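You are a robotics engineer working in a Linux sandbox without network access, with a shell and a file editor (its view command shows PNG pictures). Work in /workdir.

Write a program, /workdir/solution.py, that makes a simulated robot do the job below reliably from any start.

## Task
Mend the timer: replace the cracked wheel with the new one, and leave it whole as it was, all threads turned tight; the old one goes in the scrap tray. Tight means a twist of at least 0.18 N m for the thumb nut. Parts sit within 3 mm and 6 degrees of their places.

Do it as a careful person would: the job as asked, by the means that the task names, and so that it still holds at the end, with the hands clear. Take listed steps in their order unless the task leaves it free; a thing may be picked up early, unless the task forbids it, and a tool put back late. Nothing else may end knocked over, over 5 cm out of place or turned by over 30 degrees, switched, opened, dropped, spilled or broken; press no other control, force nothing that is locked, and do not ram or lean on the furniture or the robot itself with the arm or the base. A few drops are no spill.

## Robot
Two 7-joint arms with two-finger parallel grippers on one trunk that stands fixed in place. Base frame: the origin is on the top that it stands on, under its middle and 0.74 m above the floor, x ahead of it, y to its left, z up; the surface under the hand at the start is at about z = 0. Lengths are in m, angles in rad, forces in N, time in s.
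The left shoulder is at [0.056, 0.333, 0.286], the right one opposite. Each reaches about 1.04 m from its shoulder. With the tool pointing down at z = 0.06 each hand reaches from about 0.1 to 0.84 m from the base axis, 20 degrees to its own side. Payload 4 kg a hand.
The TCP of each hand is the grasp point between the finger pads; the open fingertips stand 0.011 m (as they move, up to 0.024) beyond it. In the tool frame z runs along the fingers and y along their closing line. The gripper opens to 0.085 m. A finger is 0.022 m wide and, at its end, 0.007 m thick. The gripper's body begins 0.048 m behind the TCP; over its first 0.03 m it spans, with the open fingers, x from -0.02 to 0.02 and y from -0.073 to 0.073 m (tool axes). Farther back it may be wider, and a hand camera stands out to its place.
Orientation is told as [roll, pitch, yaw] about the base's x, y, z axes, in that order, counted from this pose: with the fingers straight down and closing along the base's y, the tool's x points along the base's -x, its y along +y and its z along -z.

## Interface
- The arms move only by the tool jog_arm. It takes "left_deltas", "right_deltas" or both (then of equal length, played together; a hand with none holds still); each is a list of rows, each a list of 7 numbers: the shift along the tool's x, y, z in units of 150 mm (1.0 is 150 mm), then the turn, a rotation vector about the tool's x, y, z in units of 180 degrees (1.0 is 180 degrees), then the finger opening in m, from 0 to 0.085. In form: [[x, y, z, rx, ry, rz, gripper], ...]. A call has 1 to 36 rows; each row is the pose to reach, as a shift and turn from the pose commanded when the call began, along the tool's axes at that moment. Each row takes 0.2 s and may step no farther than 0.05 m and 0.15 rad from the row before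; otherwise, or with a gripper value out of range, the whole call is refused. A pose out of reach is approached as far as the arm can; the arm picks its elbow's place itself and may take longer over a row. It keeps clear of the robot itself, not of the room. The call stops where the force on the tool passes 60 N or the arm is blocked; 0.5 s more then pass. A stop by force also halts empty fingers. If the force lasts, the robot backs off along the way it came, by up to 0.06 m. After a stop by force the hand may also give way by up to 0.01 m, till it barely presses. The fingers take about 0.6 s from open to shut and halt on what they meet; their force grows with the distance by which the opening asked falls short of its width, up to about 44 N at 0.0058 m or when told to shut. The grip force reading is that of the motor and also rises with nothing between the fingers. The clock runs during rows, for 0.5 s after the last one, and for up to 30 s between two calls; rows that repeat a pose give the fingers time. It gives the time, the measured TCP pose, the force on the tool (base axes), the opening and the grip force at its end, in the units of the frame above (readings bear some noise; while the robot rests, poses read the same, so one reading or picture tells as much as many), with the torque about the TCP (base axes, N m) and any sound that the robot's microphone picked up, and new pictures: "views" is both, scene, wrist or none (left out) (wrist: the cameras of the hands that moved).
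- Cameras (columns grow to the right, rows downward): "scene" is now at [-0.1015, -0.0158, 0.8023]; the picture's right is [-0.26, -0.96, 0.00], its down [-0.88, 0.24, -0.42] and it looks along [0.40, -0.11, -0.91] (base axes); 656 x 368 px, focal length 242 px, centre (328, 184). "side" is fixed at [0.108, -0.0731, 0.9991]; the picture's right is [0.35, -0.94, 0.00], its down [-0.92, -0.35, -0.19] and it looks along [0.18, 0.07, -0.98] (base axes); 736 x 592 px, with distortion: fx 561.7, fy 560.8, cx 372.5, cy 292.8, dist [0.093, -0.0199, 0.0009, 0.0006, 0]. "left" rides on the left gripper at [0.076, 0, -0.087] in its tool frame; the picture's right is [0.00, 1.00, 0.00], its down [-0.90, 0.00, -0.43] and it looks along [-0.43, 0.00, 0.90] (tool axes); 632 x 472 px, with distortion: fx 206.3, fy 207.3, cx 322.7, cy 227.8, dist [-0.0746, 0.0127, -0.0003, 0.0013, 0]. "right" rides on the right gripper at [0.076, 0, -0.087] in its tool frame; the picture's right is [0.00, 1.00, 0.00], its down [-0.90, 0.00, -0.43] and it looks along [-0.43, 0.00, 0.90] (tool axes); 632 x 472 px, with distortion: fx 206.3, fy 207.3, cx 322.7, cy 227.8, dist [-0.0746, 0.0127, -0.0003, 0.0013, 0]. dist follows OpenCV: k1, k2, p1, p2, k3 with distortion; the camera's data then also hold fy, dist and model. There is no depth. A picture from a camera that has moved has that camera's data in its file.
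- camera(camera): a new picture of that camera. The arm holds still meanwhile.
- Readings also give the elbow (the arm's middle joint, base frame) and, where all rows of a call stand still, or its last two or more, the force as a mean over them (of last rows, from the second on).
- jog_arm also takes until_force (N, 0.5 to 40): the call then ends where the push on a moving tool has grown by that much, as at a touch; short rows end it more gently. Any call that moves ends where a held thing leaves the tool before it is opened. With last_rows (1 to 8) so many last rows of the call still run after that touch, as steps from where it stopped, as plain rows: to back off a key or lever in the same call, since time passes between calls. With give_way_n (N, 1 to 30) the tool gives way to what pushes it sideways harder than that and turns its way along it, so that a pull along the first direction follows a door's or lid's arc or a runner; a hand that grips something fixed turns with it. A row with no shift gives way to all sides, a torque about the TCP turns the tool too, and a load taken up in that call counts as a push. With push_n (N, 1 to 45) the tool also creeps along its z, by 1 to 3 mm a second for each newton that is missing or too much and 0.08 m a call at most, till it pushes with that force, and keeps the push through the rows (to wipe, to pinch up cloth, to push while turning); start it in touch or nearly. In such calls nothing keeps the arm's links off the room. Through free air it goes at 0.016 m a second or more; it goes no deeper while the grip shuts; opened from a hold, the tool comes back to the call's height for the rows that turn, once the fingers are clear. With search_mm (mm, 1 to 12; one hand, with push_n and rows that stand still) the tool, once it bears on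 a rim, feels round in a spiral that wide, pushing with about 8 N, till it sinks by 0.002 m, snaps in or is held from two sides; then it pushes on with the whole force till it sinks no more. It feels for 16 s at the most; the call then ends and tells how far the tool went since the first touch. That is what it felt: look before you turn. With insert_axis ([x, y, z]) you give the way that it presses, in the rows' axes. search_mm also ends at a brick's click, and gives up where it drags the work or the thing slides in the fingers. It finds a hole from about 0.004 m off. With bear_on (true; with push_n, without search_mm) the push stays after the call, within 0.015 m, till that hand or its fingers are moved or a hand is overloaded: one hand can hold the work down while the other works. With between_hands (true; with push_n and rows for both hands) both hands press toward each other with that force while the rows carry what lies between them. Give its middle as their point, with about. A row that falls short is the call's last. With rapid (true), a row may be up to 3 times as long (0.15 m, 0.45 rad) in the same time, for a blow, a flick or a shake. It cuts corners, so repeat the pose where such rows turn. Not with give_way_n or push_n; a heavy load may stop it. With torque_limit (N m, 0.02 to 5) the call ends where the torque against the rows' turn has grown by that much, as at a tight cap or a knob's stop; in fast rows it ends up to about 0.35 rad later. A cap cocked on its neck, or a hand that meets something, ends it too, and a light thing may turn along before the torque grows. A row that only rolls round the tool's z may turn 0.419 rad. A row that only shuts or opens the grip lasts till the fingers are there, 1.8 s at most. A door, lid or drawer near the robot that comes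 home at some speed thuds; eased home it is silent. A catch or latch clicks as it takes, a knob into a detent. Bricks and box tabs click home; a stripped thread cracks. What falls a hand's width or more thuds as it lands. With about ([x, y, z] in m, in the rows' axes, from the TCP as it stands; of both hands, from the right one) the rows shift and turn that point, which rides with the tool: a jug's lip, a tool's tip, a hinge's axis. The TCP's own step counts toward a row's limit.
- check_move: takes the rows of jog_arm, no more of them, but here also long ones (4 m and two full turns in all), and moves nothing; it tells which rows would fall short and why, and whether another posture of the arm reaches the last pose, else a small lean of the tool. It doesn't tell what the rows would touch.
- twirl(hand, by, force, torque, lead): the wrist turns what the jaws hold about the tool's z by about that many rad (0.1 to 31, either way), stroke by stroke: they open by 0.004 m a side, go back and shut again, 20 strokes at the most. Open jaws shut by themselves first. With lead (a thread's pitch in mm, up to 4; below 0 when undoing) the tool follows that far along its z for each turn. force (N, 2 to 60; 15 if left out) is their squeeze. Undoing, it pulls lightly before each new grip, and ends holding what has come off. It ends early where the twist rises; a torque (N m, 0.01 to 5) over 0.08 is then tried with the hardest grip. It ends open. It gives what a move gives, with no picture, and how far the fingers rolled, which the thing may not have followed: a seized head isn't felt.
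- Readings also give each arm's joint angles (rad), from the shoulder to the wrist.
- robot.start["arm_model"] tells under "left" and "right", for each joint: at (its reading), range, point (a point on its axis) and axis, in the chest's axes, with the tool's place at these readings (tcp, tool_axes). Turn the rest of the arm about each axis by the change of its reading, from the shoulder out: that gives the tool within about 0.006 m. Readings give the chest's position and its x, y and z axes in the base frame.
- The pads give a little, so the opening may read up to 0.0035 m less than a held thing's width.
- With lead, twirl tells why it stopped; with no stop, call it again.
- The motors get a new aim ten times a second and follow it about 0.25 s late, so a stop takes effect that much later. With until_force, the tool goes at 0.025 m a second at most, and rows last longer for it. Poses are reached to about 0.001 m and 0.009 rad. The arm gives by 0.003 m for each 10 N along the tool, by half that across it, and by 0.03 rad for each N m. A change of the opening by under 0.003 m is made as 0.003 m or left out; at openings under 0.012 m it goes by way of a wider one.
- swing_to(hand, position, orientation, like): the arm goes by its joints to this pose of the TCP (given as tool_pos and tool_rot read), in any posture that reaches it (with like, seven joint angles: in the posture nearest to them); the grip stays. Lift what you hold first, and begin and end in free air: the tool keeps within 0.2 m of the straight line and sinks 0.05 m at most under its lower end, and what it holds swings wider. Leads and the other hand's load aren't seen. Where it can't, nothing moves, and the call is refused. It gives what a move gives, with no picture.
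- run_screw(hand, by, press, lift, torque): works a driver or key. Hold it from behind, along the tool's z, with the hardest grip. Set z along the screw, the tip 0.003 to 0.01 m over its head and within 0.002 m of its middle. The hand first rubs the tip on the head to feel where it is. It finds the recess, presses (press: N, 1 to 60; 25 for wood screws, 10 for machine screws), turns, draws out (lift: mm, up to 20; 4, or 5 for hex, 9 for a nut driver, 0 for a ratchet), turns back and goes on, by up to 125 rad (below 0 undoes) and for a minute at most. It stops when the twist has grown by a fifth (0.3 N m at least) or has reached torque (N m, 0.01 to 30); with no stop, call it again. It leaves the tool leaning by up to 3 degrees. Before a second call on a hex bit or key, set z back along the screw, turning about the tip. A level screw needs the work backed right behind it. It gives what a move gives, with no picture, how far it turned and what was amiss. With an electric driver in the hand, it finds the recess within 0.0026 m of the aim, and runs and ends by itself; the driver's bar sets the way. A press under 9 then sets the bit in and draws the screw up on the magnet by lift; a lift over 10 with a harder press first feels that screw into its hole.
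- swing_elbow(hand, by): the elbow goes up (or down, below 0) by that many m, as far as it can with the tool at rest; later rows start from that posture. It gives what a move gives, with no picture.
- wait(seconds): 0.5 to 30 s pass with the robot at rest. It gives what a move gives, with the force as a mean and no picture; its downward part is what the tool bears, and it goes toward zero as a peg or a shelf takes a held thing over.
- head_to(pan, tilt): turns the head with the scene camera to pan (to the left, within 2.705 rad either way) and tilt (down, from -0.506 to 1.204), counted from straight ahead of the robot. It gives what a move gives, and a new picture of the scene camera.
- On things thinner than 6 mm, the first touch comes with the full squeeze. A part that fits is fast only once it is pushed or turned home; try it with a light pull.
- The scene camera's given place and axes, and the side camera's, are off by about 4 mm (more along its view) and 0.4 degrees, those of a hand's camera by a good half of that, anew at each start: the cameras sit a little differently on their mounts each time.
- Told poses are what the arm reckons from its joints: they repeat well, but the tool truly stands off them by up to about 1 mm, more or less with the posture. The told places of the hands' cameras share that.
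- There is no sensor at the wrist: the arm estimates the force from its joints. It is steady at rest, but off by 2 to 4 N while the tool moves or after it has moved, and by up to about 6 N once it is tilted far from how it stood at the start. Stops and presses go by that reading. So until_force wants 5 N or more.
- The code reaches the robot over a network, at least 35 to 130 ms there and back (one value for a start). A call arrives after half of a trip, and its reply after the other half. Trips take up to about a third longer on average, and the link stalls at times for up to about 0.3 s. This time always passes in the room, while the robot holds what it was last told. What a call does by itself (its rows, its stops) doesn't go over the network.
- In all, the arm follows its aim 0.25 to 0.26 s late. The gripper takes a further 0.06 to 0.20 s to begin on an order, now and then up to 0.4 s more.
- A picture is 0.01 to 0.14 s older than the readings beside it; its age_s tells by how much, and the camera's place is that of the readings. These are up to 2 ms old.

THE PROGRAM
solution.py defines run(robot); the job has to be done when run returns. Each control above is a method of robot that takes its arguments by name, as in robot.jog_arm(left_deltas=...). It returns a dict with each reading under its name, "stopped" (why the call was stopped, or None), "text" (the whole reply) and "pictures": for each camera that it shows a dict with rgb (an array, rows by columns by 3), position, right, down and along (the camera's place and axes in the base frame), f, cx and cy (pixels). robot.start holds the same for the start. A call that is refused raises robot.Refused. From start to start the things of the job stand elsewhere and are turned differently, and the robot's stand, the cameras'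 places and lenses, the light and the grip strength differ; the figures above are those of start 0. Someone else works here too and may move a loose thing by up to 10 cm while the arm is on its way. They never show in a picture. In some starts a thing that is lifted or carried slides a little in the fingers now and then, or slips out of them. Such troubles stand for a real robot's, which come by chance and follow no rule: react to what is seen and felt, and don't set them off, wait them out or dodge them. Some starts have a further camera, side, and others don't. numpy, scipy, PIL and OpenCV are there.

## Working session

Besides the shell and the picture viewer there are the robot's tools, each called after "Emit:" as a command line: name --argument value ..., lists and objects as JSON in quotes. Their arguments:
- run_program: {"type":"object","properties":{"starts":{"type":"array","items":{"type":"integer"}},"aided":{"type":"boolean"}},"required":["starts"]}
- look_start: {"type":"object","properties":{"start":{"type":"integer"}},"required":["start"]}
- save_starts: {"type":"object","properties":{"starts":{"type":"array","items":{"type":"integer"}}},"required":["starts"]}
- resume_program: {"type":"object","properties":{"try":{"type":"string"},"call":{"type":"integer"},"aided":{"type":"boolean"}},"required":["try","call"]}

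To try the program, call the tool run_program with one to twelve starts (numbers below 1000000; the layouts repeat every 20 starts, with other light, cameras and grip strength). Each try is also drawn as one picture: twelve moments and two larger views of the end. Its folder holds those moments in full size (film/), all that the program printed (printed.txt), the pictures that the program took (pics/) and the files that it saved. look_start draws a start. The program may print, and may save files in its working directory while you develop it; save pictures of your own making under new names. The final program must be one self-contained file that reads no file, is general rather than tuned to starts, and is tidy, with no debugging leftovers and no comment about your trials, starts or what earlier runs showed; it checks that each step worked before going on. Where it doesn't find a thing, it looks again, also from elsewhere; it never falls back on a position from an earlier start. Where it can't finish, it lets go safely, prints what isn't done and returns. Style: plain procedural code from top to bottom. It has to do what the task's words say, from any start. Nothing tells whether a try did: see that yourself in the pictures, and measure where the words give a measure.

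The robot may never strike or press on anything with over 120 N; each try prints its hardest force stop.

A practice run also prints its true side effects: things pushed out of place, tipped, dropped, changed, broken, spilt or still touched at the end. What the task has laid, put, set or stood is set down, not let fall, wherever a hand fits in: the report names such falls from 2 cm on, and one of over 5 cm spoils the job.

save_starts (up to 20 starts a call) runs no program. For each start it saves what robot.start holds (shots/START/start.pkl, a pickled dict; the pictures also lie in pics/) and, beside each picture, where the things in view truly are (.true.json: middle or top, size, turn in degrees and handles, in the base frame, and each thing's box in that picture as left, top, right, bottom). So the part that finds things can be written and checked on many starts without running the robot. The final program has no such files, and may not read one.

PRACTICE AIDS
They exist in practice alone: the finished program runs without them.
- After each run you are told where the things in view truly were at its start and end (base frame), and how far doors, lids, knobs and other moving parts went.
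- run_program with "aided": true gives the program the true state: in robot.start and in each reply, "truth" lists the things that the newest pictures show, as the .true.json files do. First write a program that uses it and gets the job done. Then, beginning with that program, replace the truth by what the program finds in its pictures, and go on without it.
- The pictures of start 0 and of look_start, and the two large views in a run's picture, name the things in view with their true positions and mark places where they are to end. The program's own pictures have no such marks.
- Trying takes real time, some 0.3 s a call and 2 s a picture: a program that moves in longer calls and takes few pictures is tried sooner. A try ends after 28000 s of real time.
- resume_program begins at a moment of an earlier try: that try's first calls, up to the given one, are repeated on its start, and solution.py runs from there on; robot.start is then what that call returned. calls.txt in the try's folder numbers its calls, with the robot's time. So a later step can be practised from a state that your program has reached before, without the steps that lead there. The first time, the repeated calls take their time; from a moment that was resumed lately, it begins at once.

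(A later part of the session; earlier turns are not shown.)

```bash
cd /workdir && sed -n 1,520p dev/main.py
```

```text
"""Mend the token timer: swap its cracked wheel for the new one and close it up again.

The right hand does the work, guided by its own camera. The left hand only holds the timer
down while the knob is pulled off. Lengths are in m, yaws in degrees. In the timer's own
frame y runs along the bridge and x points from the lettering to the display.
"""
import cv2
import numpy as np
from scipy.ndimage import binary_closing, binary_fill_holes, binary_opening, gaussian_filter1d
from scipy.optimize import least_squares
from scipy.spatial.transform import Rotation

DOWN = np.diag([-1.0, 1.0, -1.0])       # tool axes with the fingers straight down, at yaw 0
UP = np.array([0.0, 0.0, 1.0])
OPEN = 0.085
CARRY = 0.11                            # TCP height at which a held part clears the timer
OVERVIEW = 0.32                         # TCP height from which the whole work area is in view
REST = {"left": (0.35, 0.6, 0.33), "right": (0.42, -0.15, 0.33)}
POSTURE = {"left": (-1.55, 0.86, -1.8, 1.5, 0.86, 1.8, 3.0),    # elbows out, play in the wrists
           "right": (0.16, 0.25, -0.39, 1.52, 0.1, 1.39, 2.58)}
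BASE = {"left": np.array([0.06, 0.33, 0.0]), "right": np.array([0.06, -0.33, 0.0])}
MAST = np.array([0.04, 0.0, 0.0])
KEEP_OFF = {"left": 0.17, "right": 0.255}       # the upright right hand gets no nearer to a base
REACH = 0.69                            # and no farther from its own
AREA, AREA_HALF, CELL = np.array([0.3, 0.0, 0.0]), np.array([0.3, 0.5]), 0.002
TABLE_COLOUR = np.array([120, 150, 118], np.float32)

TIP = (-30.0, 55.0)                     # the hand's leans before and after tipping a part over
BODY = np.array([(x, y, z) for xs, half, z in (((-0.02, 0.02), 0.07, -0.05), ((0.095,), 0.025, -0.075),
                                               ((-0.045, 0.045), 0.04, -0.15), ((-0.045, 0.045), 0.04, -0.25))
                 for x in xs for y in (-half, 0, half)])    # gripper, camera and wrist in tool axes

STUD = 0.08                             # from the arbor to each stud
STROKE = (40.0, -200.0)                 # the yaws between which the wrist turns a nut
LEAD = 0.001 * (STROKE[0] - STROKE[1]) / 360
TIGHT = 0.32                            # N m, well over the least twist that counts as tight
MARKS = ((0.048, 0.065, 0.035), (0.048, -0.065, 0.036))     # display and terminal block
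MARK_HALF = np.array([0.013, 0.028])
BLOCKS = (((0.0, 0.0, 0.026), (0.065, 0.1)),                # chassis: middle of the top, half sizes
          *((mark, MARK_HALF) for mark in MARKS),
          *(((0.0, along, 0.045), (0.02, 0.02)) for along in (-0.046, 0.046)),        # gears
          *(((0.0, along, 0.067), (0.005, 0.005)) for along in (-STUD, 0.0, STUD)))     # pins
TRAY_SIZE, TRAY_RIM, TRAY_FLOOR = np.array([0.13, 0.11]), 0.03, 0.004

# size: length and width; narrow: least width from above, however it lies; seat: height of the
# underside in the timer; hold: TCP over the underside in a grip; entry: underside's height over
# the seat where it meets its pin; slack: its height there when just set on; yaw: the hand's yaw
# at the seat; rings: (place along the part, radius) of its round edges.
NUT = dict(colour="yellow", size=(0.0255, 0.0255), narrow=0.014, height=0.014, seat=0.054,
           hold=0.027, entry=0.013, slack=0.0065, yaw=STROKE[0], rings=((0.0, 0.01255),))
KNOB = dict(colour="black", size=(0.0344, 0.0344), narrow=0.021, height=0.021, seat=0.055,
            hold=0.027, entry=0.012, slack=0.0015, yaw=55.0, rings=((0.0, 0.0171),))
BRIDGE = dict(colour="blue", size=(0.19, 0.04), narrow=0.03, height=0.008, seat=0.046,
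              hold=0.0245, entry=0.021, slack=0.0, yaw=-90.0, rings=((STUD, 0.0042), (-STUD, 0.0042)))
WHEEL = dict(size=(0.052, 0.052), narrow=0.014, height=0.014, seat=0.03,
             hold=0.024, entry=0.037, slack=0.0, yaw=-90.0, rings=((0.0, 0.0256),))

S = {}                                  # what the program knows at the moment


class Trouble(Exception):
    """A step did not work out."""


# ---------------------------------------------------------------- frames

def spin(yaw):
    return Rotation.from_euler("z", yaw, degrees=True).as_matrix()


def heading(vector):
    return np.degrees(np.arctan2(vector[1], vector[0]))


def wrap(angle, middle, period):
    return (angle - middle + period / 2) % period + middle - period / 2


def at_height(point, z):
    return np.array([point[0], point[1], z])


def apart(a, b):
    return np.hypot(a[0] - b[0], a[1] - b[1])


def on_timer(x, y, z):
    return S["timer"] + spin(S["timer yaw"]) @ [x, y, z]


def seat_of(part):
    return on_timer(0, part["along"], part["seat"])


def within_reach(point):
    """The nearest point that the upright right hand reaches without crowding an arm's base."""
    point, high = np.array(point, float), max(point[2] - CARRY, 0)
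    for base, least, most in ((BASE["left"], KEEP_OFF["left"], np.inf),
                              (BASE["right"], KEEP_OFF["right"] + 0.6 * high, REACH - 0.27 * high)):
        distance = apart(point, base)
        point += at_height(point - base, 0) * (np.clip(distance, least, most) / distance - 1)
    return point


def easy_yaw(point):
    """The yaw nearest to 0 that leaves the right wrist some play at this point."""
    return min(0, heading(point - BASE["right"]) - 40)


# ---------------------------------------------------------------- moving

def call(control, **arguments):
    S["now"] = getattr(S["robot"], control)(**arguments)
    return S["now"]


def measured(hand="right"):
    turn = Rotation.from_euler("xyz", S["now"][hand + "_tool_rot"]).as_matrix()
    return np.array(S["now"][hand + "_tool_pos"], float), turn @ DOWN


def tcp():
    return measured()[0]


def aim():
    return S["aim"]["right"][0]


def hand_yaw():
    """The right hand's yaw, in the turn that its last joint stands in."""
    wrist = np.degrees(S["now"]["right_joint angles"][6] - 1.7)
    return wrap(heading(S["aim"]["right"][1][:, 1]) - 90, wrist, 360)


def push(hand="right"):
    return S["now"][hand + "_contact_force"][2]


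def heard(sound):
    return any("heard" in line and sound in line for line in S["now"]["text"].splitlines())


def play(hand, rows, goal, **guards):
    """Play the rows. Tell whether a guard stopped them; any other stop is trouble."""
    reply = call("jog_arm", **{hand + "_deltas": np.array(rows, float).tolist()}, **guards)
    short = "out of reach" in reply["text"]
    S["aim"][hand] = measured(hand) if reply["stopped"] or short else goal
    S["grip"][hand] = rows[-1][6]
    part = S["held"]
    if part and ("left the tool" in (reply["stopped"] or "") or reply["right_width"] < 0.6 * S["width"]):
        S["held"], part["at"] = None, at_height(tcp(), 0)
        raise Trouble(f"the {part['name']} slipped out of the fingers")
    if reply["stopped"] and not guards:
        raise Trouble(f"the {hand} arm was stopped: {reply['stopped']}")
    position, axes = measured(hand)
    if short and (np.linalg.norm(position - goal[0]) > 0.003 or np.linalg.norm(axes - goal[1]) > 0.1):
        raise Trouble(f"the {hand} arm does not reach")
    return bool(reply["stopped"])


def move(hand, position, axes, grip=None, step=0.03, rest=0, **guards):
    """Move a hand along a straight line, then repeat the last row rest times."""
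    position = np.array(position, float)
    grip = S["grip"][hand] if grip is None else grip
    start, start_axes = S["aim"][hand]
    shift = start_axes.T @ (position - start)
    turn = Rotation.from_matrix(start_axes.T @ axes).as_rotvec()
    count = max(np.linalg.norm(shift) / step, np.linalg.norm(turn) / 0.14)
    count = int(np.clip(np.ceil(count), 1, 36 - rest))
    shares = np.minimum(np.arange(1, count + rest + 1) / count, 1)
    rows = [[*(shift * share / 0.15), *(turn * share / np.pi), grip] for share in shares]
    return play(hand, rows, (position, axes), **guards)


def go(position, yaw=None, grip=None, **options):
    """Move the right hand with its fingers down."""
    yaw = hand_yaw() if yaw is None else yaw
    if abs(yaw - hand_yaw()) > 170:
        go((aim() + position) / 2, (hand_yaw() + yaw) / 2, grip)
    return move("right", position, spin(yaw) @ S["lean"] @ DOWN, grip, **options)


def lean_for(point, yaw):
    """From now on lean the right hand so that its wrist stays within reach at this point."""
    shift = spin(-yaw) @ (within_reach(point) - point)
    S["lean"] = Rotation.from_rotvec(np.cross(UP, shift) / 0.3).as_matrix()


def pitch(angle):
    """A lean about the fingers' closing line; above 0 the wrist goes ahead and the camera up."""
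    return Rotation.from_euler("y", angle, degrees=True).as_matrix()


def roll(yaw, grip, rise=0.0, step=20.0, **guards):
    """Set the fingers, then turn the right hand about its own axis."""
    angle = yaw - hand_yaw()
    count = int(max(1, np.ceil(abs(angle) / step)))
    rows = [[0, 0, -rise * share / 0.15, 0, 0, -angle * share / 180, grip]
            for share in np.arange(count + 1) / count]
    goal = aim() + rise * UP, spin(angle) @ S["aim"]["right"][1]
    return play("right", rows, goal, **guards)


def lower(z, step=0.005):
    """Feel straight down to the height z. Tell whether something was met on the way."""
    target, yaw = at_height(aim(), z), hand_yaw()
    touched = np.inf
    while go(target, yaw, step=step, until_force=6):
        if touched - tcp()[2] < 0.0007:
            return True
        touched, step = tcp()[2], 0.0015
    return False


def line_up(position, yaw):
    """Come down to position; the last short steps take out what the arm stands off its aim."""
    go(at_height(position, aim()[2]), yaw)
    if lower(position[2] + 0.006):
        raise Trouble("something is in the way of the hand")
    for above in (0.004, 0.002, 0.0):
        S["aim"]["right"] = (aim() + tcp()) / 2, S["aim"]["right"][1]
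        go(position + above * UP, yaw)
        note("line_up", (tcp() - position) * 1e3)  #D


def rise():
    if aim()[2] < CARRY - 0.001:
        go(at_height(aim(), CARRY), step=0.012)


def gap_for(part):
    return part["size"][1] + 0.012


def closing_drop(gap):
    """How much farther the fingertips reach when shut than at this opening."""
    return 0.057 - np.sqrt(0.057 ** 2 - (gap / 2 - 0.005) ** 2)


# ---------------------------------------------------------------- pictures

def remount(picture, error):
    """Correct a picture's camera pose by a shift and a turn given in its own axes."""
    axes = np.column_stack([picture["right"], picture["down"], picture["along"]])
    right, down, along = (axes @ Rotation.from_rotvec(error[3:]).as_matrix()).T
    position = picture["position"] + axes @ error[:3]
    return dict(picture, position=position, right=right, down=down, along=along)


def with_colours(picture):
    """Add a mask for each colour, with the table top as the white balance."""
    rgb = np.asarray(picture["rgb"], np.float32)
    greenish = (rgb @ [-1, 1.8, -1] > 0) & (rgb[..., 1] > 60)
    gain = TABLE_COLOUR / np.median(rgb[greenish], axis=0) if greenish.any() else np.float32(1)
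    balanced = cv2.GaussianBlur(rgb, (0, 0), 0.7) * gain
    red, green, blue = cv2.split(balanced)
    hue, sat, value = cv2.split(cv2.cvtColor(balanced, cv2.COLOR_RGB2HSV))
    table = (np.maximum(red, blue) < 0.865 * green) & (green > 50)
    masks = dict(table=table, view=np.ones_like(table),
                 yellow=(abs(hue - 49) < 15) & (sat > 0.3) & (value > 60),
                 orange=(abs(hue - 24) < 9) & (sat > 0.38) & (value > 70),
                 red=((hue < 14) | (hue > 345)) & (sat > 0.4) & (value > 50),
                 blue=(abs(hue - 212) < 20) & (sat > 0.27) & (value > 60),
                 black=(value < 85) & ~table & ((sat < 0.5) | (value < 40)))
    for name, limit in (("dark", 105), ("grey", 140)):          # black, where it mirrors the light
        masks[name] = masks["black"] | (value < limit) & ~table & (sat < 0.25)
    return dict(picture, rgb=rgb, **{name: mask.astype(np.float32) for name, mask in masks.items()})


def look():
    picture = S["robot"].camera(camera="right")["pictures"]["right"]
    return with_colours(remount(picture, S["mount"]))


def project(picture, points):
    ray = np.asarray(points) - picture["position"]
    depth = np.maximum(ray @ picture["along"], 1e-3)
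    x, y = ray @ picture["right"] / depth, ray @ picture["down"] / depth
    k1, k2, p1, p2, k3 = picture.get("dist", np.zeros(5))
    r2 = x * x + y * y
    scale = 1 + r2 * (k1 + r2 * (k2 + r2 * k3))
    column = (x * scale + 2 * p1 * x * y + p2 * (r2 + 2 * x * x)) * picture["f"]
    row = (y * scale + p1 * (r2 + 2 * y * y) + 2 * p2 * x * y) * picture.get("fy", picture["f"])
    return np.stack([column + picture["cx"], row + picture["cy"]], -1)


def sample(picture, layer, points):
    pixels = np.clip(project(picture, points), -9, 9999).astype(np.float32)
    return cv2.remap(picture[layer], pixels[..., 0], pixels[..., 1], cv2.INTER_CUBIC)


def level_grid(centre, half, cell, yaw=0.0):
    """Points of a level grid round centre; its rows follow x and its columns y."""
    x, y = (np.arange(-round(h / cell), round(h / cell) + 1) * cell for h in half)
    grid = np.stack(np.meshgrid(x, y, [0.0], indexing="ij"), -1)[:, :, 0]
    return centre + grid @ spin(yaw).T


def peak(scores):
    """The best score, and its offset in cells from the middle of the array."""
    index = np.array(np.unravel_index(scores.argmax(), scores.shape))
    offset = index - (np.array(scores.shape) - 1) / 2
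    for axis, line in enumerate((scores[:, index[1]], scores[index[0]])):
        if 0 < index[axis] < len(line) - 1:
            before, best, after = line[index[axis] - 1:index[axis] + 2]
            offset[axis] += (before - after) / (2 * (before - 2 * best + after) - 1e-9)
    return scores.max(), np.append(offset, 0.0)


def on_level(picture, point, z):
    """Where the camera's ray through the point meets the height z."""
    ray = point - picture["position"]
    return picture["position"] + ray * (z - picture["position"][2]) / ray[2]


def blobs(picture, colour, z, least, most):
    """Patches of a colour whose length and width, taken at height z, lie between least and most.

    A thing that stands alone on the table is taken with its whole outline, glints included.
    A black one is also told from the shadows that it touches by its breadth.
    """
    grid = level_grid(at_height(AREA, z), AREA_HALF, CELL)
    coloured, table = (sample(picture, layer, grid) > 0.5 for layer in (colour, "table"))
    shades = sample(picture, "rgb", grid).max(axis=2)
    filled = binary_fill_holes(binary_closing(coloured, disc(5)))
    masks = [binary_opening(~table, disc(3)), binary_opening(filled, disc(0.6 * least[1] / CELL))]
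    if colour == "black":
        dark, grey = (sample(picture, layer, grid) > 0.5 for layer in ("dark", "grey"))
        masks += [binary_opening(mask, disc(1.1 * least[0] / CELL)) for mask in (coloured, dark)]
        coloured = grey
    found = []
    for mask in masks:
        for outline in cv2.findContours(mask.astype(np.uint8), cv2.RETR_LIST, cv2.CHAIN_APPROX_NONE)[0]:
            corners = cv2.boxPoints(cv2.minAreaRect(outline))[:, ::-1].astype(float) * CELL
            sides = sorted((corners[1] - corners[0], corners[2] - corners[1]), key=np.linalg.norm)[::-1]
            size, at = np.linalg.norm(sides, axis=1) + CELL, grid[0, 0] + [*corners.mean(axis=0), 0]
            cut_off = outline[..., 1].max() == len(mask) - 1
            known = any(apart(at, blob["at"]) < 0.015 for blob in found)
            if any(size < least) or any(size > most) or cut_off or known:
                continue
            inside = cv2.fillConvexPoly(np.zeros(mask.shape, np.uint8), cv2.convexHull(outline), 1)
            near, far = (cv2.dilate(inside, disc(cells)) for cells in (7, 13))
            if mask[inside > 0].mean() > 0.7 and coloured[inside > 0].mean() > 0.3:
                found.append(dict(at=at, yaw=heading(sides[0]), size=size, shade=shades[inside > 0].mean(),
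                                  on_table=table[far > near].mean() > 0.4))
    return found


def disc(cells):
    return cv2.getStructuringElement(cv2.MORPH_ELLIPSE, (max(int(cells) // 2 * 2 + 1, 3),) * 2)


def patches(picture, part, z, most=1.6):
    """Patches that may be the part, lying any way up with its middle at height z."""
    size = np.array(part["size"])
    return blobs(picture, part["colour"], z, [0.75 * size[0], 0.8 * part["narrow"]], most * size)


def trays(picture):
    return blobs(picture, "red", TRAY_RIM, 0.77 * TRAY_SIZE, 1.33 * TRAY_SIZE)


def find_ring(picture, guess, radius, span):
    """The middle of the level circle near guess that has the strongest edge."""
    cell = 0.0003
    image = sample(picture, "rgb", level_grid(guess, [radius + span + 3 * cell] * 2, cell))
    gx, gy = np.gradient(cv2.GaussianBlur(image, (0, 0), 1.0), axis=(0, 1))
    edges = np.dstack([(gx * gx).sum(2), 2 * (gx * gy).sum(2), (gy * gy).sum(2)])
    strength = np.sqrt(edges[..., 0] + edges[..., 2])
    edges /= (1 + strength * (1 + strength / 20))[..., None]
    x, y, _ = np.moveaxis(level_grid(np.zeros(3), [radius + 3 * cell] * 2, cell), -1, 0)
    r = np.hypot(x, y) + 1e-9
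    ring = np.dstack([x * x, x * y, y * y]) * (np.exp(-0.5 * ((r - radius) / cell) ** 2) / r ** 2)[..., None]
    scores = cv2.matchTemplate(edges.astype(np.float32), ring.astype(np.float32), cv2.TM_CCORR)
    return guess + peak(scores)[1] * cell


def fit_ring(picture, guess, radius, span, wall=0.0):
    """Fit a level circle to the edge near guess. Give its middle, or None if it fits badly.

    With wall, the side that faces the camera is looked for that much lower, at the foot.
    """
    centre = find_ring(picture, np.array(guess, float), radius, span)
    angles = np.linspace(0, 2 * np.pi, 120, endpoint=False)
    outward = np.column_stack([np.cos(angles), np.sin(angles), 0 * angles])
    design = np.column_stack([outward[:, :2], np.ones(len(angles))])
    across = np.linspace(-0.0012, 0.0012, 31)
    fitted = radius
    for _ in range(3):
        foot = np.outer(outward @ (centre - picture["position"]) < -radius, wall * UP)
        points = (centre - foot)[:, None] + outward[:, None] * (fitted + across)[:, None]
        slope = gaussian_filter1d(sample(picture, "rgb", points), 2, axis=1, order=1, mode="nearest")
        slope = np.linalg.norm(gaussian_filter1d(slope, 1.5, axis=0, mode="wrap"), axis=2)
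        crest = np.maximum(slope - 0.7 * slope.max(axis=1, keepdims=True), 1e-9)
        edge = crest @ across / crest.sum(axis=1)
        weights = np.ones(len(angles))
        for _ in range(6):
            change = np.linalg.lstsq(design * weights[:, None], edge * weights, rcond=None)[0]
            misfit = edge - design @ change
            weights = 1 / np.sqrt(1 + (misfit / 0.0002) ** 2)
        centre, fitted = centre + [change[0], change[1], 0], fitted + change[2]
    note("ring", centre, "r", round(fitted * 1e3, 2), "of", radius * 1e3, "misfit", round(np.median(abs(misfit)) * 1e3, 2))  #D
    if np.median(abs(misfit)) < 0.00035 and abs(fitted - radius) < 0.0012:
        return centre
    return None


def fit_rings(picture, part, at, yaw, span):
    """The part's round edges in a picture, for its underside at about at."""
    wall = part["height"] if part["colour"] == "black" else 0.0
    return [fit_ring(picture, at + spin(yaw) @ [along, 0, part["height"]], radius, span, wall)
            for along, radius in part["rings"]]


def triangulate(pictures, points):
    """The point nearest to the rays from each picture's camera through its point."""
    matrix, vector = np.zeros((3, 3)), np.zeros(3)
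    for picture, point in zip(pictures, points):
        ray = point - picture["position"]
        across = np.eye(3) - np.outer(ray, ray) / (ray @ ray)
        matrix, vector = matrix + across, vector + across @ point
    return np.linalg.solve(matrix, vector)


def line_direction(picture, centre):
    """The yaw of the two dark lines on a wheel's face."""
    grid = level_grid(centre, (0.023, 0.023), 0.0005)
    offsets = (grid - centre)[..., :2]
    face = abs(np.linalg.norm(offsets, axis=2) - 0.016) < 0.007
    red = sample(picture, "rgb", grid)[face, 0]
    dark = np.maximum(0.85 * np.median(red) - red, 0)
    moments = (offsets[face].T * dark) @ offsets[face]
    return heading(np.linalg.eigh(moments)[1][:, 0])


# ---------------------------------------------------------------- the timer

def overviews(first):
    """Look down on the table from over first, then from other places, and map its free top."""
    for x, y in (first[:2] + [0.05, 0], (0.35, 0.0), (0.4, -0.15), (0.33, 0.18), (0.25, 0.05)):
        rise()
        go(within_reach([np.clip(x, 0.25, 0.38), np.clip(y, -0.12, 0.18), OVERVIEW]), 0, OPEN, rest=1)
        picture = look()
        grid = level_grid(AREA, AREA_HALF, CELL)
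        table = cv2.medianBlur((sample(picture, "table", grid) > 0.5).astype(np.uint8), 5)
        S["free"] = np.where(sample(picture, "view", grid) > 0.99, table, S.get("free", table))
        yield picture


def timer_in(picture):
    """The timer's middle and yaw: two nuts, the right way apart, with the blue bridge between."""
    nuts = [blob["at"] for blob in patches(picture, NUT, 0.064)]
    for a in nuts:
        for b in nuts:
            if b[1] > a[1] and abs(apart(a, b) - 2 * STUD) < 0.012:
                between = at_height(a, 0.054) + np.outer([0.2, 0.25, 0.3, 0.7, 0.75, 0.8], b - a)
                if sample(picture, "blue", between[None]).mean() > 0.6:
                    return at_height((a + b) / 2, 0), heading(b - a) - 90
    return None


def calibrate(pictures):
    """Fit the timer's pose and the camera's mounting error to views of the two nuts."""
    top = NUT["seat"] + NUT["height"]

    def misfit(values):
        pose, error = values[:3] / 1000, values[3:] / 1000
        misses = [project(remount(picture, error),
                          at_height(pose, top) + spin(np.degrees(pose[2])) @ [0, along, 0]) - pixel
                  for picture, along, pixel in sightings]
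        return np.concatenate([np.ravel(misses) / 0.3, values[3:] / 4])

    values = np.array([*S["timer"][:2], np.radians(S["timer yaw"]), 0, 0, 0, 0, 0, 0]) * 1000
    for span, drop in ((0.009, 0), (0.004, 0), (0.002, 1)):
        sightings = []
        for picture in pictures:
            corrected = remount(picture, values[3:] / 1000)
            for along in (-STUD, STUD):
                centre = fit_ring(corrected, on_timer(0, along, top), NUT["rings"][0][1], span)
                if centre is not None:
                    sightings.append((picture, along, project(corrected, centre)))
        if len(sightings) < 6:
            raise Trouble("the nuts are not seen well enough to measure the timer")
        fit = least_squares(misfit, values, loss="soft_l1", f_scale=2.0)
        values = fit.x
        S["timer"], S["timer yaw"] = at_height(values / 1000, 0), np.degrees(values[2] / 1000)
    note("calibrated", len(sightings), values, "rms px", fit.fun[:-6].std() * 0.3)  #D
    if fit.fun[:-6].std() > 2.5:
        raise Trouble("the views of the timer do not agree")
    S["mount"] = values[3:] / 1000


def view_timer():
    rise()
    go(on_timer(0.045, 0, CARRY + 0.01), np.clip(S["timer yaw"], -60, 55), rest=1)
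    return look()


def study_timer():
    """Find the whole timer, measure it from four sides and keep a picture to know it by."""
    S["mount"] = np.zeros(6)
    for picture in overviews(AREA):
        pose = timer_in(picture)
        if pose:
            S["timer"], S["timer yaw"] = pose
            break
    else:
        raise Trouble("the timer is not in sight")
    pictures = []
    for yaw in (-180, -125, -55, 0):
        go(within_reach(S["timer"] + spin(yaw) @ [0.035, 0, 0.14]), yaw, rest=1)
        pictures.append(look())
    calibrate(pictures)
    picture = view_timer()
    for along in (-STUD, STUD):
        place = on_timer(0, along, NUT["seat"])
        centre, = fit_rings(picture, NUT, place, 0, 0.004)
        if centre is None or apart(centre, place) > 0.001:
            raise Trouble("the timer moved while it was measured")
```

```bash
cd /workdir && sed -n 520,1010p dev/main.py
```

```text
            raise Trouble("the timer moved while it was measured")
    S["marks"] = [sample(picture, "rgb", level_grid(on_timer(*mark), MARK_HALF, 0.0004, S["timer yaw"]))
                  for mark in MARKS]
    S["back"] = sample(picture, "rgb", level_grid(on_timer(MARKS[0][0], 0, MARKS[0][2]),
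                                                  (0.016, 0.096), CELL, S["timer yaw"]))


def mark_shifts(picture):
    """How far display and terminal block lie from where they should; None if they are not there."""
    shifts = []
    for mark, template in zip(MARKS, S["marks"]):
        image = sample(picture, "rgb", level_grid(on_timer(*mark), MARK_HALF + 0.01, 0.0004, S["timer yaw"]))
        score, offset = peak(cv2.matchTemplate(image, template, cv2.TM_CCOEFF_NORMED))
        note("mark", round(float(score), 3), offset * 0.4)  #D
        if score < 0.7:
            return None
        shifts.append(offset * 0.0004)
    return shifts


def seek_timer():
    """Find the timer anew by its display and terminal block."""
    for picture in overviews(S["timer"]):
        matches = []
        for yaw in S["timer yaw"] + np.arange(-45, 46, 3):
            image = sample(picture, "rgb", level_grid(on_timer(0, 0, MARKS[0][2]), (0.22, 0.26), CELL, yaw))
            score, offset = peak(cv2.matchTemplate(image, S["back"], cv2.TM_CCOEFF_NORMED))
            matches.append((score, yaw, offset * CELL - [MARKS[0][0], 0, 0]))
        score, yaw, offset = max(matches, key=lambda match: match[0])
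        if score > 0.6:
            S["timer"], S["timer yaw"] = S["timer"] + spin(yaw) @ offset, yaw
            return
    raise Trouble("the timer is not in sight")


def check_timer():
    """Bring the timer's pose up to date from close by. Give the last picture."""
    for _ in range(4):
        picture = view_timer()
        shifts = mark_shifts(picture)
        if shifts is None:
            if S["held"]:
                raise Trouble("the timer is not where it was")
            seek_timer()
            continue
        turn = (shifts[1][0] - shifts[0][0]) / (MARKS[0][1] - MARKS[1][1])
        shift = np.mean(shifts, axis=0) - [0, turn * MARKS[0][0], 0]
        S["timer"], S["timer yaw"] = on_timer(*shift), S["timer yaw"] + np.degrees(turn)
        note("timer", S["timer"], round(S["timer yaw"], 2))  #D
        if np.abs(shifts).max() < 0.002:
            return picture
    raise Trouble("the timer's place could not be made sure of")


# ---------------------------------------------------------------- loose parts

def room(points, free=None):
    """The distance from each point to the nearest thing on the table."""
    free = cv2.copyMakeBorder(S["free"] if free is None else free, 1, 1, 1, 1, cv2.BORDER_CONSTANT)
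    distance = cv2.distanceTransform(free, cv2.DIST_L2, 5) * CELL
    cells = np.round((np.asarray(points)[..., :2] - AREA[:2] + AREA_HALF) / CELL).astype(int) + 1
    cells = np.clip(cells, 0, np.array(free.shape) - 1)
    return distance[cells[..., 0], cells[..., 1]]


def mark_table(at, radius, value, free):
    cell = np.round((at[:2] - AREA[:2] + AREA_HALF) / CELL).astype(int)
    return cv2.circle(free, (int(cell[1]), int(cell[0])), int(radius / CELL), value, -1)


def mark_part(part, at, yaw, value, free):
    reach = max(part["size"][0] - part["size"][1], 0) / 2
    for along in np.linspace(-reach, reach, 9):
        mark_table(at + spin(yaw) @ [along, 0, 0], part["size"][1] / 2 + 0.009, value, free)
    return free


def crowding(positions, axes):
    """How much room the hand's body lacks at each of these TCP positions."""
    over_parts = mark_table(S["tray"]["at"], 0.1, 1, S["free"].copy())
    for part in S["parts"]:
        if part["at"] is not None:
            mark_part(part, part["at"], part["turn"], 1, over_parts)
    over_chassis = mark_table(S["timer"], 0.14, 1, over_parts.copy())
    over_bridge = over_chassis.copy()
    mark_part(BRIDGE, S["timer"], S["timer yaw"] + 90, 0, over_chassis)
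    points = np.asarray(positions)[..., None, :] + BODY @ axes.T
    rooms = np.select([points[..., 2] < 0.042, points[..., 2] < 0.085],
                      [room(points), room(points, over_chassis)], room(points, over_bridge))
    mast = np.hypot(np.maximum(points[..., 0] - MAST[0], 0), points[..., 1])
    return np.maximum(0.015 - rooms, 0).sum(axis=-1) + 5 * np.maximum(0.05 - mast, 0).sum(axis=-1)


def headroom(points):
    """The distance from each point to the nearest thing as large as the leaflet."""
    taken = np.pad(1 - S["free"], ((0, 50), (0, 0)), "edge")
    outside_core = cv2.distanceTransform(taken, cv2.DIST_L2, 5) * CELL < 0.095
    far = cv2.distanceTransform(outside_core.astype(np.uint8), cv2.DIST_L2, 5) * CELL > 0.135
    return room(points, S["free"] | far[:len(S["free"])])


def open_spots():
    """Places in easy reach whose way from the timer keeps off large things."""
    spots = level_grid(AREA, (0.14, 0.32), 0.01).reshape(-1, 3)
    right, left = (np.linalg.norm(spots - BASE[hand], axis=1) for hand in ("right", "left"))
    spots = spots[(right > KEEP_OFF["right"] + 0.01) & (right < REACH - 0.02)
                  & (left > KEEP_OFF["left"] + 0.02)]
    ways = S["timer"] + np.linspace(0.3, 1, 12)[:, None, None] * (spots - S["timer"])
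    clear = headroom(ways).min(axis=0)
    return spots[clear >= min(0.05, np.percentile(clear, 80))]


def free_spot(part):
    """A place and a hand's yaw for laying the part down near the timer with room all round."""
    free, bridge, spots = S["free"].copy(), S["bridge"], open_spots()
    if part is not bridge and bridge["at"] is None:
        mark_part(bridge, *free_spot(bridge), 0, free)
    if part["at"] is not None and not over_timer(part["at"]):
        mark_part(part, part["at"], part["turn"], 1, free)
    distance = np.linalg.norm(spots - on_timer(0, part["along"], 0), axis=1)
    distance += 3 * np.maximum(np.linalg.norm(spots - BASE["right"], axis=1) - (REACH - 0.11), 0)
    options = []
    for yaw in (-90, -135, -45, 0) if part is bridge else (-90,):
        reach = max(part["size"][0] / 2 - 0.02, 0)
        ends = [room(spots + spin(yaw) @ [share * reach, 0, 0], free) + 0.015 for share in (-1, -0.5, 0.5, 1)]
        clear = np.min([room(spots, free), *ends], axis=0)
        cost = distance + 20 * np.maximum(0.062 - clear, 0) + 10 * (clear < 0.04) + 0.1 * (yaw != -90)
        options.append((cost.min(), spots[cost.argmin()], yaw))
    _, spot, yaw = min(options, key=lambda option: option[0])
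    return spot, wrap(yaw, easy_yaw(spot) - 70, 180) if part is bridge else easy_yaw(spot)


def tipping_spot(part):
    """A place and a yaw at which the hand has room to lean to either side of the arm."""
    free, spots = mark_part(part, part["at"], 0, 1, S["free"].copy()), open_spots()
    outward, clear = spots - BASE["right"], room(spots, free)
    radius, bearing = np.linalg.norm(outward, axis=1), np.degrees(np.arctan2(outward[:, 1], outward[:, 0]))
    options = []
    for yaw in range(-90, -10, 10):
        lack = sum(crowding(spots + part["hold"] * UP, spin(yaw) @ pitch(angle) @ DOWN) for angle in TIP)
        wrists = spots + spin(yaw) @ pitch(TIP[0]) @ (0.25 * UP)
        unfit = ((abs(bearing - 100 - yaw) > 12) | (abs(radius - 0.44) > 0.12) | (clear < 0.04)
                 | (wrists[:, 0] < 0.15) & (wrists[:, 1] > 0))
        cost = 5 * lack + np.maximum(0.08 - clear, 0) + 100 * unfit
        options.append((cost.min(), spots[cost.argmin()], yaw))
    cost, spot, yaw = min(options, key=lambda option: option[0])
    note("tipping spot", cost, spot, yaw)  #D
    if cost > 100:
        raise Trouble(f"there is no room to turn the {part['name']} over")
    return spot, yaw


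def within(points, centre, yaw, half):
    return np.all(abs((points - centre) @ spin(yaw))[..., :2] < half, axis=-1)


def over_timer(point):
    return within(point, S["timer"], S["timer yaw"], (0.07, 0.105))


def pose_of(part):
    return (seat_of(part), S["timer yaw"] + 90) if part["at"] is None else (part["at"], part["turn"])


def heights(points, but):
    """How high the timer, the tray's rim and all parts but one stand at each point."""
    blocks = [(on_timer(*top), S["timer yaw"], half) for top, half in BLOCKS]
    for part in S["parts"]:
        if part is not but:
            at, turn = pose_of(part)
            blocks.append((at + part["height"] * UP, turn, np.array(part["size"]) / 2))
    tray = S["tray"]["at"], S["tray"]["yaw"]
    rim = within(points, *tray, TRAY_SIZE / 2) & ~within(points, *tray, TRAY_SIZE / 2 - 0.007)
    return np.max([rim * TRAY_RIM] + [within(points, *block) * block[0][2] for block in blocks], axis=0)


def best_grip(part, choices):
    """Of the (yaw, offset, cost) choices, the grip that leaves the hand the most room.

    Give its yaw, its offset along the part, and how high the fingertips are kept over the
    part's underside. A grip that has come to nothing counts as hindered.
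    """
    free = mark_part(part, part["at"], part["turn"], 1, S["free"].copy())
    floor = max(part["at"][2] - 0.012 * (part is S["bridge"]), 0)
    fingers = np.array([(x, side * (part["size"][1] / 2 + y), 0) for side in (-1, 1)
                        for x in (-0.012, -0.004, 0.004, 0.012) for y in (0.003, 0.01, 0.017)])
    rated = []
    for yaw, offset, cost in choices:
        grip = part["at"] + spin(yaw) @ [offset, 0, 0]
        tips = grip + fingers @ spin(yaw).T
        tries = sum(apart(grip, at) < 0.012 and abs(wrap(yaw - turn, 0, 180)) < 25 for at, turn in S["tried"])
        hindered = max(heights(tips, part).max() - floor, 0) + 0.01 * tries
        cost += (10 * hindered + 8 * np.maximum(0.02 - room(tips, free), 0).mean()
                 + crowding(grip + part["hold"] * UP, spin(yaw) @ DOWN) + 5 * apart(within_reach(grip), grip))
        rated.append((cost, yaw, offset, hindered))
    note("best grip", np.round(min(rated), 3))  #D
    return min(rated)[1:]


def strange_patches(picture, part, z, most=1.6):
    """The patches that may be the part and are not known to be something else."""
    known = [pose_of(other)[0] + other["height"] / 2 * UP
             for other in S["parts"] if other is not part and other["colour"] == part["colour"]]
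    known += [on_timer(*MARKS[0])] if part["colour"] == "black" else []
    return [blob for blob in patches(picture, part, z, most)
            if all(apart(on_level(picture, blob["at"], point[2]), point) > 0.016 for point in known)]


def seek(part):
    """Look for a loose part from above. Give its rough place and the yaw of its patch.

    A patch amid the table top is taken at once. One on or beside the timer or the tray, which may
    be a shadow, or one that a closer look did not bear out, is taken when no view shows a better.
    """
    last, middle, found = part["at"], part["height"] / 2, []
    for picture in overviews(last):
        for blob in strange_patches(picture, part, middle):
            at = at_height(blob["at"], 0)
            if blob["on_table"] and apart(at, MAST) > 0.07:
                doubt = 0.0
            elif apart(at, S["timer"]) < 0.16 or apart(at, S["tray"]["at"]) < 0.09:
                doubt = 1 + blob["shade"] / 100 + 50 * max(0.9 * part["size"][1] - blob["size"][1], 0)
                raised = on_level(picture, blob["at"], 0.04 + middle) - middle * UP
                at = raised if over_timer(raised) else at
            else:
                continue
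            doubt += apart(at, last) + 2 * sum(apart(at, place) < 0.03 for place in S["mistaken"])
            found.append((doubt, at, blob["yaw"]))
        if any(doubt < 1 for doubt, _, _ in found):
            break
    if not found:
        raise Trouble(f"the {part['name']} is not in sight")
    return min(found, key=lambda sighting: sighting[0])[1:]


def find_new_wheel(wheel):
    wheel["at"] = seek(wheel)[0]


def opposite_views(at, across=None):
    """Two close pictures from opposite sides of a point, if need be across a given yaw."""
    views = level_grid(np.array([max(at[0], 0.15), at[1], CARRY]), (0.05, 0.05), 0.01).reshape(-1, 3)
    cost = np.linalg.norm(views - views.mean(axis=0), axis=1) + 3 * np.maximum(0.05 - headroom(views), 0)
    view = within_reach(views[cost.argmin()])
    side = easy_yaw(view) + (0, 0, 40, -35)[S["failures"] % 4]
    if across is not None:
        side = np.clip(wrap(across + 90, side, 180), -60, side + 50)
    pictures = []
    for yaw in sorted((side - 180, side), key=lambda yaw: abs(yaw - hand_yaw())):
        go(view, yaw, OPEN, rest=1)
        pictures.append(look())
    return pictures


def rough_pose(pictures, part, at):
    """The middle of the part's underside and its yaw, from its patches near at; else None."""
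    seen = []
    for picture in pictures:
        found = [blob for blob in strange_patches(picture, part, at[2] + part["height"] / 2, 2.0)
                 if apart(blob["at"], at) < 0.06]
        if not found:
            return None
        seen.append(min(found, key=lambda blob: apart(blob["at"], at)))
    at = triangulate(pictures, [blob["at"] for blob in seen]) - part["height"] / 2 * UP
    note("rough", at, [(round(blob["yaw"]), blob["size"]) for blob in seen])  #D
    return at, seen[0]["yaw"] + wrap(seen[1]["yaw"] - seen[0]["yaw"], 0, 180) / 2


def exact_pose(pictures, part, at, turn):
    """The same from the part's round edges; None if it does not lie level near at."""
    for span in (0.005, 0.002):
        rings = [fit_rings(picture, part, at, turn, span) for picture in pictures]
        if any(centre is None for centres in rings for centre in centres):
            return None
        centres = [triangulate(pictures, pair) for pair in zip(*rings)]
        at = np.mean(centres, axis=0) - part["height"] * UP
        if len(centres) == 2:
            turn = heading(centres[0] - centres[1])
    top, colour = at + part["height"] * UP, "grey" if part["colour"] == "black" else part["colour"]
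    face = level_grid(top, [part["size"][1] / 3] * 2, 0.001)
    if max(sample(picture, colour, face).mean() for picture in pictures) < 0.4:
        return None
    if colour == "orange":
        turn = line_direction(pictures[-1], top)
    note("measured", part["name"], at, round(turn, 1))  #D
    return at, turn


def edge_yaw(part, at):
    """The yaw of the axis of a round part that stands on its edge, seen from above; else None."""
    yaws = easy_yaw(at) - np.arange(0, 181, 45)
    views = np.array([at_height(at, CARRY) + spin(yaw) @ [0.076, 0, 0] for yaw in yaws])
    best = np.minimum(headroom(views), 0.08).argmax()
    go(within_reach(views[best]), yaws[best], OPEN, rest=1)
    found = patches(look(), part, part["size"][0] * 0.6)
    note("from above", [(blob["at"], round(blob["yaw"]), blob["size"]) for blob in found if apart(blob["at"], at) < 0.03])  #D
    for blob in found:
        if apart(blob["at"], at) < 0.02 and blob["size"][1] < 0.82 * part["size"][1]:
            return blob["yaw"] + 90
    return None


def dark_share(pictures, part, inner, outer):
    """The share of a ring on the part's upper face that is much darker than that face."""
    top, half = part["at"] + part["height"] * UP, 0.4 * part["size"][1]
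    grid = level_grid(top, (half, half), 0.0005)
    radius = np.linalg.norm(grid - top, axis=2)
    reds = [sample(picture, "rgb", grid)[..., 0] for picture in pictures]
    return max(np.mean(red[(radius >= inner) & (radius < outer)] < 0.6 * np.median(red[radius < half]) - 3)
               for red in reds)


def upside_down(pictures, part):
    """Upside down, the knob shows its bore, and the new wheel does not show its two lines."""
    if S.pop("force flip", False): return True  #D
    note("dark", part["name"], dark_share(pictures, part, 0.0, 0.004), dark_share(pictures, part, 0.009, 0.02) if part["size"][1] > 0.05 else "")  #D
    if part["colour"] == "black":
        return dark_share(pictures, part, 0.0, 0.004) > 0.5
    return part["colour"] == "orange" and dark_share(pictures, part, 0.009, 0.02) < 0.02


def over_seat(part, pose):
    """How far a part in this pose stands over its seat; None if that is not on its pin."""
    seat = seat_of(part)
    if pose and apart(pose[0], seat) < 0.005 and -0.004 < pose[0][2] - seat[2] < part["slack"] + 0.004:
        if part is not S["bridge"] or abs(wrap(pose[1] - S["timer yaw"] - 90, 0, 180)) < 4:
            part["turn"] = pose[1]
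            return pose[0][2] - seat[2]
    return None


def height_on_pin(part):
    """How far a part is seen to stand over its seat; None if it is not seen on its pin."""
    seat, turn = seat_of(part), S["timer yaw"] + 90
    if part is S["bridge"]:
        return over_seat(part, rough_pose(opposite_views(seat, turn), part, seat))
    return over_seat(part, exact_pose(opposite_views(seat), part, seat + part["slack"] / 3 * UP, turn))


def find_tray():
    """Find the scrap tray from above."""
    for picture in overviews(S["tray"].get("at", S["timer"])):
        found = [blob for blob in trays(picture) if blob["on_table"]]
        if found:
            S["tray"] = found[0]
            note("tray", S["tray"])  #D
            return
    raise Trouble("the scrap tray is not in sight")


# ---------------------------------------------------------------- holding

def check_grip(part):
    if abs(S["now"]["right_width"] - part["size"][1]) > 0.004:
        raise Trouble(f"the fingers did not close on the {part['name']}")


def close_on(part):
    go(aim(), grip=0.0)
    check_grip(part)


def take(part, offset=0.0):
    """From now on watch that the part stays in the fingers, which hold it offset from its middle."""
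    S["held"], S["width"], S["offset"] = part, S["now"]["right_width"], offset


def reach_for(part, at, yaw):
    """Bring the open fingers down round a part whose underside is at at."""
    rise()
    go(at_height(at, CARRY), yaw, gap_for(part))
    line_up(at + part["hold"] * UP, yaw)


def let_go():
    S["held"] = None
    if S["grip"]["right"] < 0.01:
        go(aim(), grip=min(S["now"]["right_width"] + 0.012, OPEN))
    rise()
    S["lean"] = np.eye(3)


def locate(part):
    """Find and measure a loose part, and tell how it lies. On its pin it no longer counts as loose."""
    if apart(part["at"], seat_of(part)) < 0.02 and height_on_pin(part) is not None:
        part["at"] = None
        return "on its pin"
    sighted, yaw = seek(part)
    pictures = opposite_views(sighted, yaw if part is S["bridge"] else None)
    rough = rough_pose(pictures, part, sighted)
    if rough is None or not -0.012 < rough[0][2] < 0.08:
        S["mistaken"].append(sighted)
        raise Trouble(f"the {part['name']} is not where it was seen")
    exact = exact_pose(pictures, part, *rough)
    if over_seat(part, exact) is not None:
        part["at"] = None
        return "on its pin"
    at, turn = exact or rough
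    if part["colour"] in ("blue", "orange"):
        part["turn"] = turn
    on_table = rough[0][2] < part["size"][1] / 2 + 0.01 and part is not S["bridge"] and not over_timer(at)
    under = np.median(heights(level_grid(at, [part["size"][1] / 3] * 2, 0.002), part))
    part["at"] = at_height(at, 0.0 if on_table else max(at[2], min(under, at[2] + 0.01), 0.0))
    if on_table and (exact is None or rough[0][2] > 0.002):
        axis = edge_yaw(part, rough[0])
        if axis is not None:
            part["at"], part["turn"] = at_height(rough[0], 0), axis
            return "on edge"
    if exact is None or abs(at[2]) > 0.006 or apart(within_reach(at), at) > 0.008:
        return "awkwardly"
    part["at"] = at_height(at, 0)
    return "upside down" if upside_down(pictures, part) else "flat" if at[2] < 0.003 else "awkwardly"


def grab(part, yaw, offset=0.0):
    """Pick up a part whose place is only roughly known, feeling the way down and up."""
    gap, along = gap_for(part) + 0.004, spin(yaw) @ S["lean"] @ DOWN[:, 2]
    target = part["at"] + spin(yaw) @ [offset, 0, part["hold"] - 0.002] - 0.012 * at_height(along, 0)
    target[2] -= 0.012 * (part is S["bridge"])
    S["tried"].append((target, yaw))
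    go(at_height(target, CARRY + 0.01), yaw, gap)
    touched, lowest = lower(target[2] + 0.008) or lower(target[2], 0.002), aim()
    for width in (part["size"][1] - 0.008, 0.0):
        if touched:
            go(lowest + (closing_drop(gap) - closing_drop(width)) * UP)
        go(aim(), grip=width)
        if S["now"]["right_width"] > width + 0.002:
            break
    go(aim(), grip=0.0)
    if not min(part["narrow"], part["size"][1]) - 0.003 < S["now"]["right_width"] < part["size"][1] + 0.008:
        raise Trouble(f"the fingers did not close on the {part['name']}")
    take(part, offset)
    part["skew"] = yaw - part["turn"]
    if go(aim() + 0.03 * UP, step=0.005, until_force=10):
        lower(target[2])
        let_go()
        raise Trouble(f"the {part['name']} is caught on something")
    S["tried"].clear()
    go(at_height(aim(), CARRY + 0.03))


def drag_clear(part):
    """Slide a part away from what it lies against, with the shut fingertips pressed on it."""
    at = part["at"]
    turns = part["turn"] + np.array([-90, 90]) if part is S["bridge"] else range(0, 360, 30)
    around = level_grid(at, [part["size"][1] / 2 + 0.016] * 2, 0.004)
    way = min((spin(turn) @ [0.03, 0, 0] for turn in turns),
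              key=lambda way: 10 * heights(around + way, part).mean() - room(at + way))
    yaw = wrap(heading(way), easy_yaw(at) - 70, 180)
    lean_for(at, yaw)
    go(at_height(at, CARRY), yaw, 0.0)
    if not lower(part["hold"] - 0.002, 0.003):
        raise Trouble(f"the {part['name']} is not where it was seen")
    go(aim() - 0.001 * UP)
    go(aim() + way, step=0.004)
    S["tried"].clear()
    let_go()


def tip_over(part, spot, yaw):
    """Set the held part down with the hand leaning, so that it comes to lie on its next side."""
    go(at_height(spot, aim()[2]), yaw)
    S["lean"] = pitch(TIP[1])
    put_down(part, spot, yaw)
    go(aim())


def stand_on_edge(part):
    """Tip the held part onto its edge: the first half of turning it over."""
    spot, yaw = tipping_spot(part)
    put_down(part, spot, yaw)
    S["lean"] = pitch(TIP[0])
    grab(part, yaw)
    tip_over(part, spot, yaw)


def lay_out(part, lies):
    """Bring a part that does not lie flat and free a step nearer to that."""
    at, easy = part["at"], easy_yaw(part["at"])
    if part is S["bridge"]:
        choices = [(wrap(part["turn"], easy - 70, 180), offset, abs(offset) / 4)
                   for offset in np.linspace(-0.08, 0.08, 17)]
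    elif lies == "on edge":
        choices = [(wrap(part["turn"] + turn, -70, 180), 0.0, turn / 1000) for turn in (0, 90)]
    elif apart(within_reach(at), at) > 0.008:
        base = BASE["left"] if apart(at, BASE["left"]) < KEEP_OFF["left"] else BASE["right"]
        choices = [(max(wrap(heading(base - at) + turn, -150, 360), -230), 0.0, abs(turn) / 1000)
                   for turn in (-30, 0, 30)]
    else:
        choices = [(easy - turn, 0.0, abs(turn - 90) / 5000) for turn in range(0, 181, 15)]
    yaw, offset, hindered = best_grip(part, choices)
```

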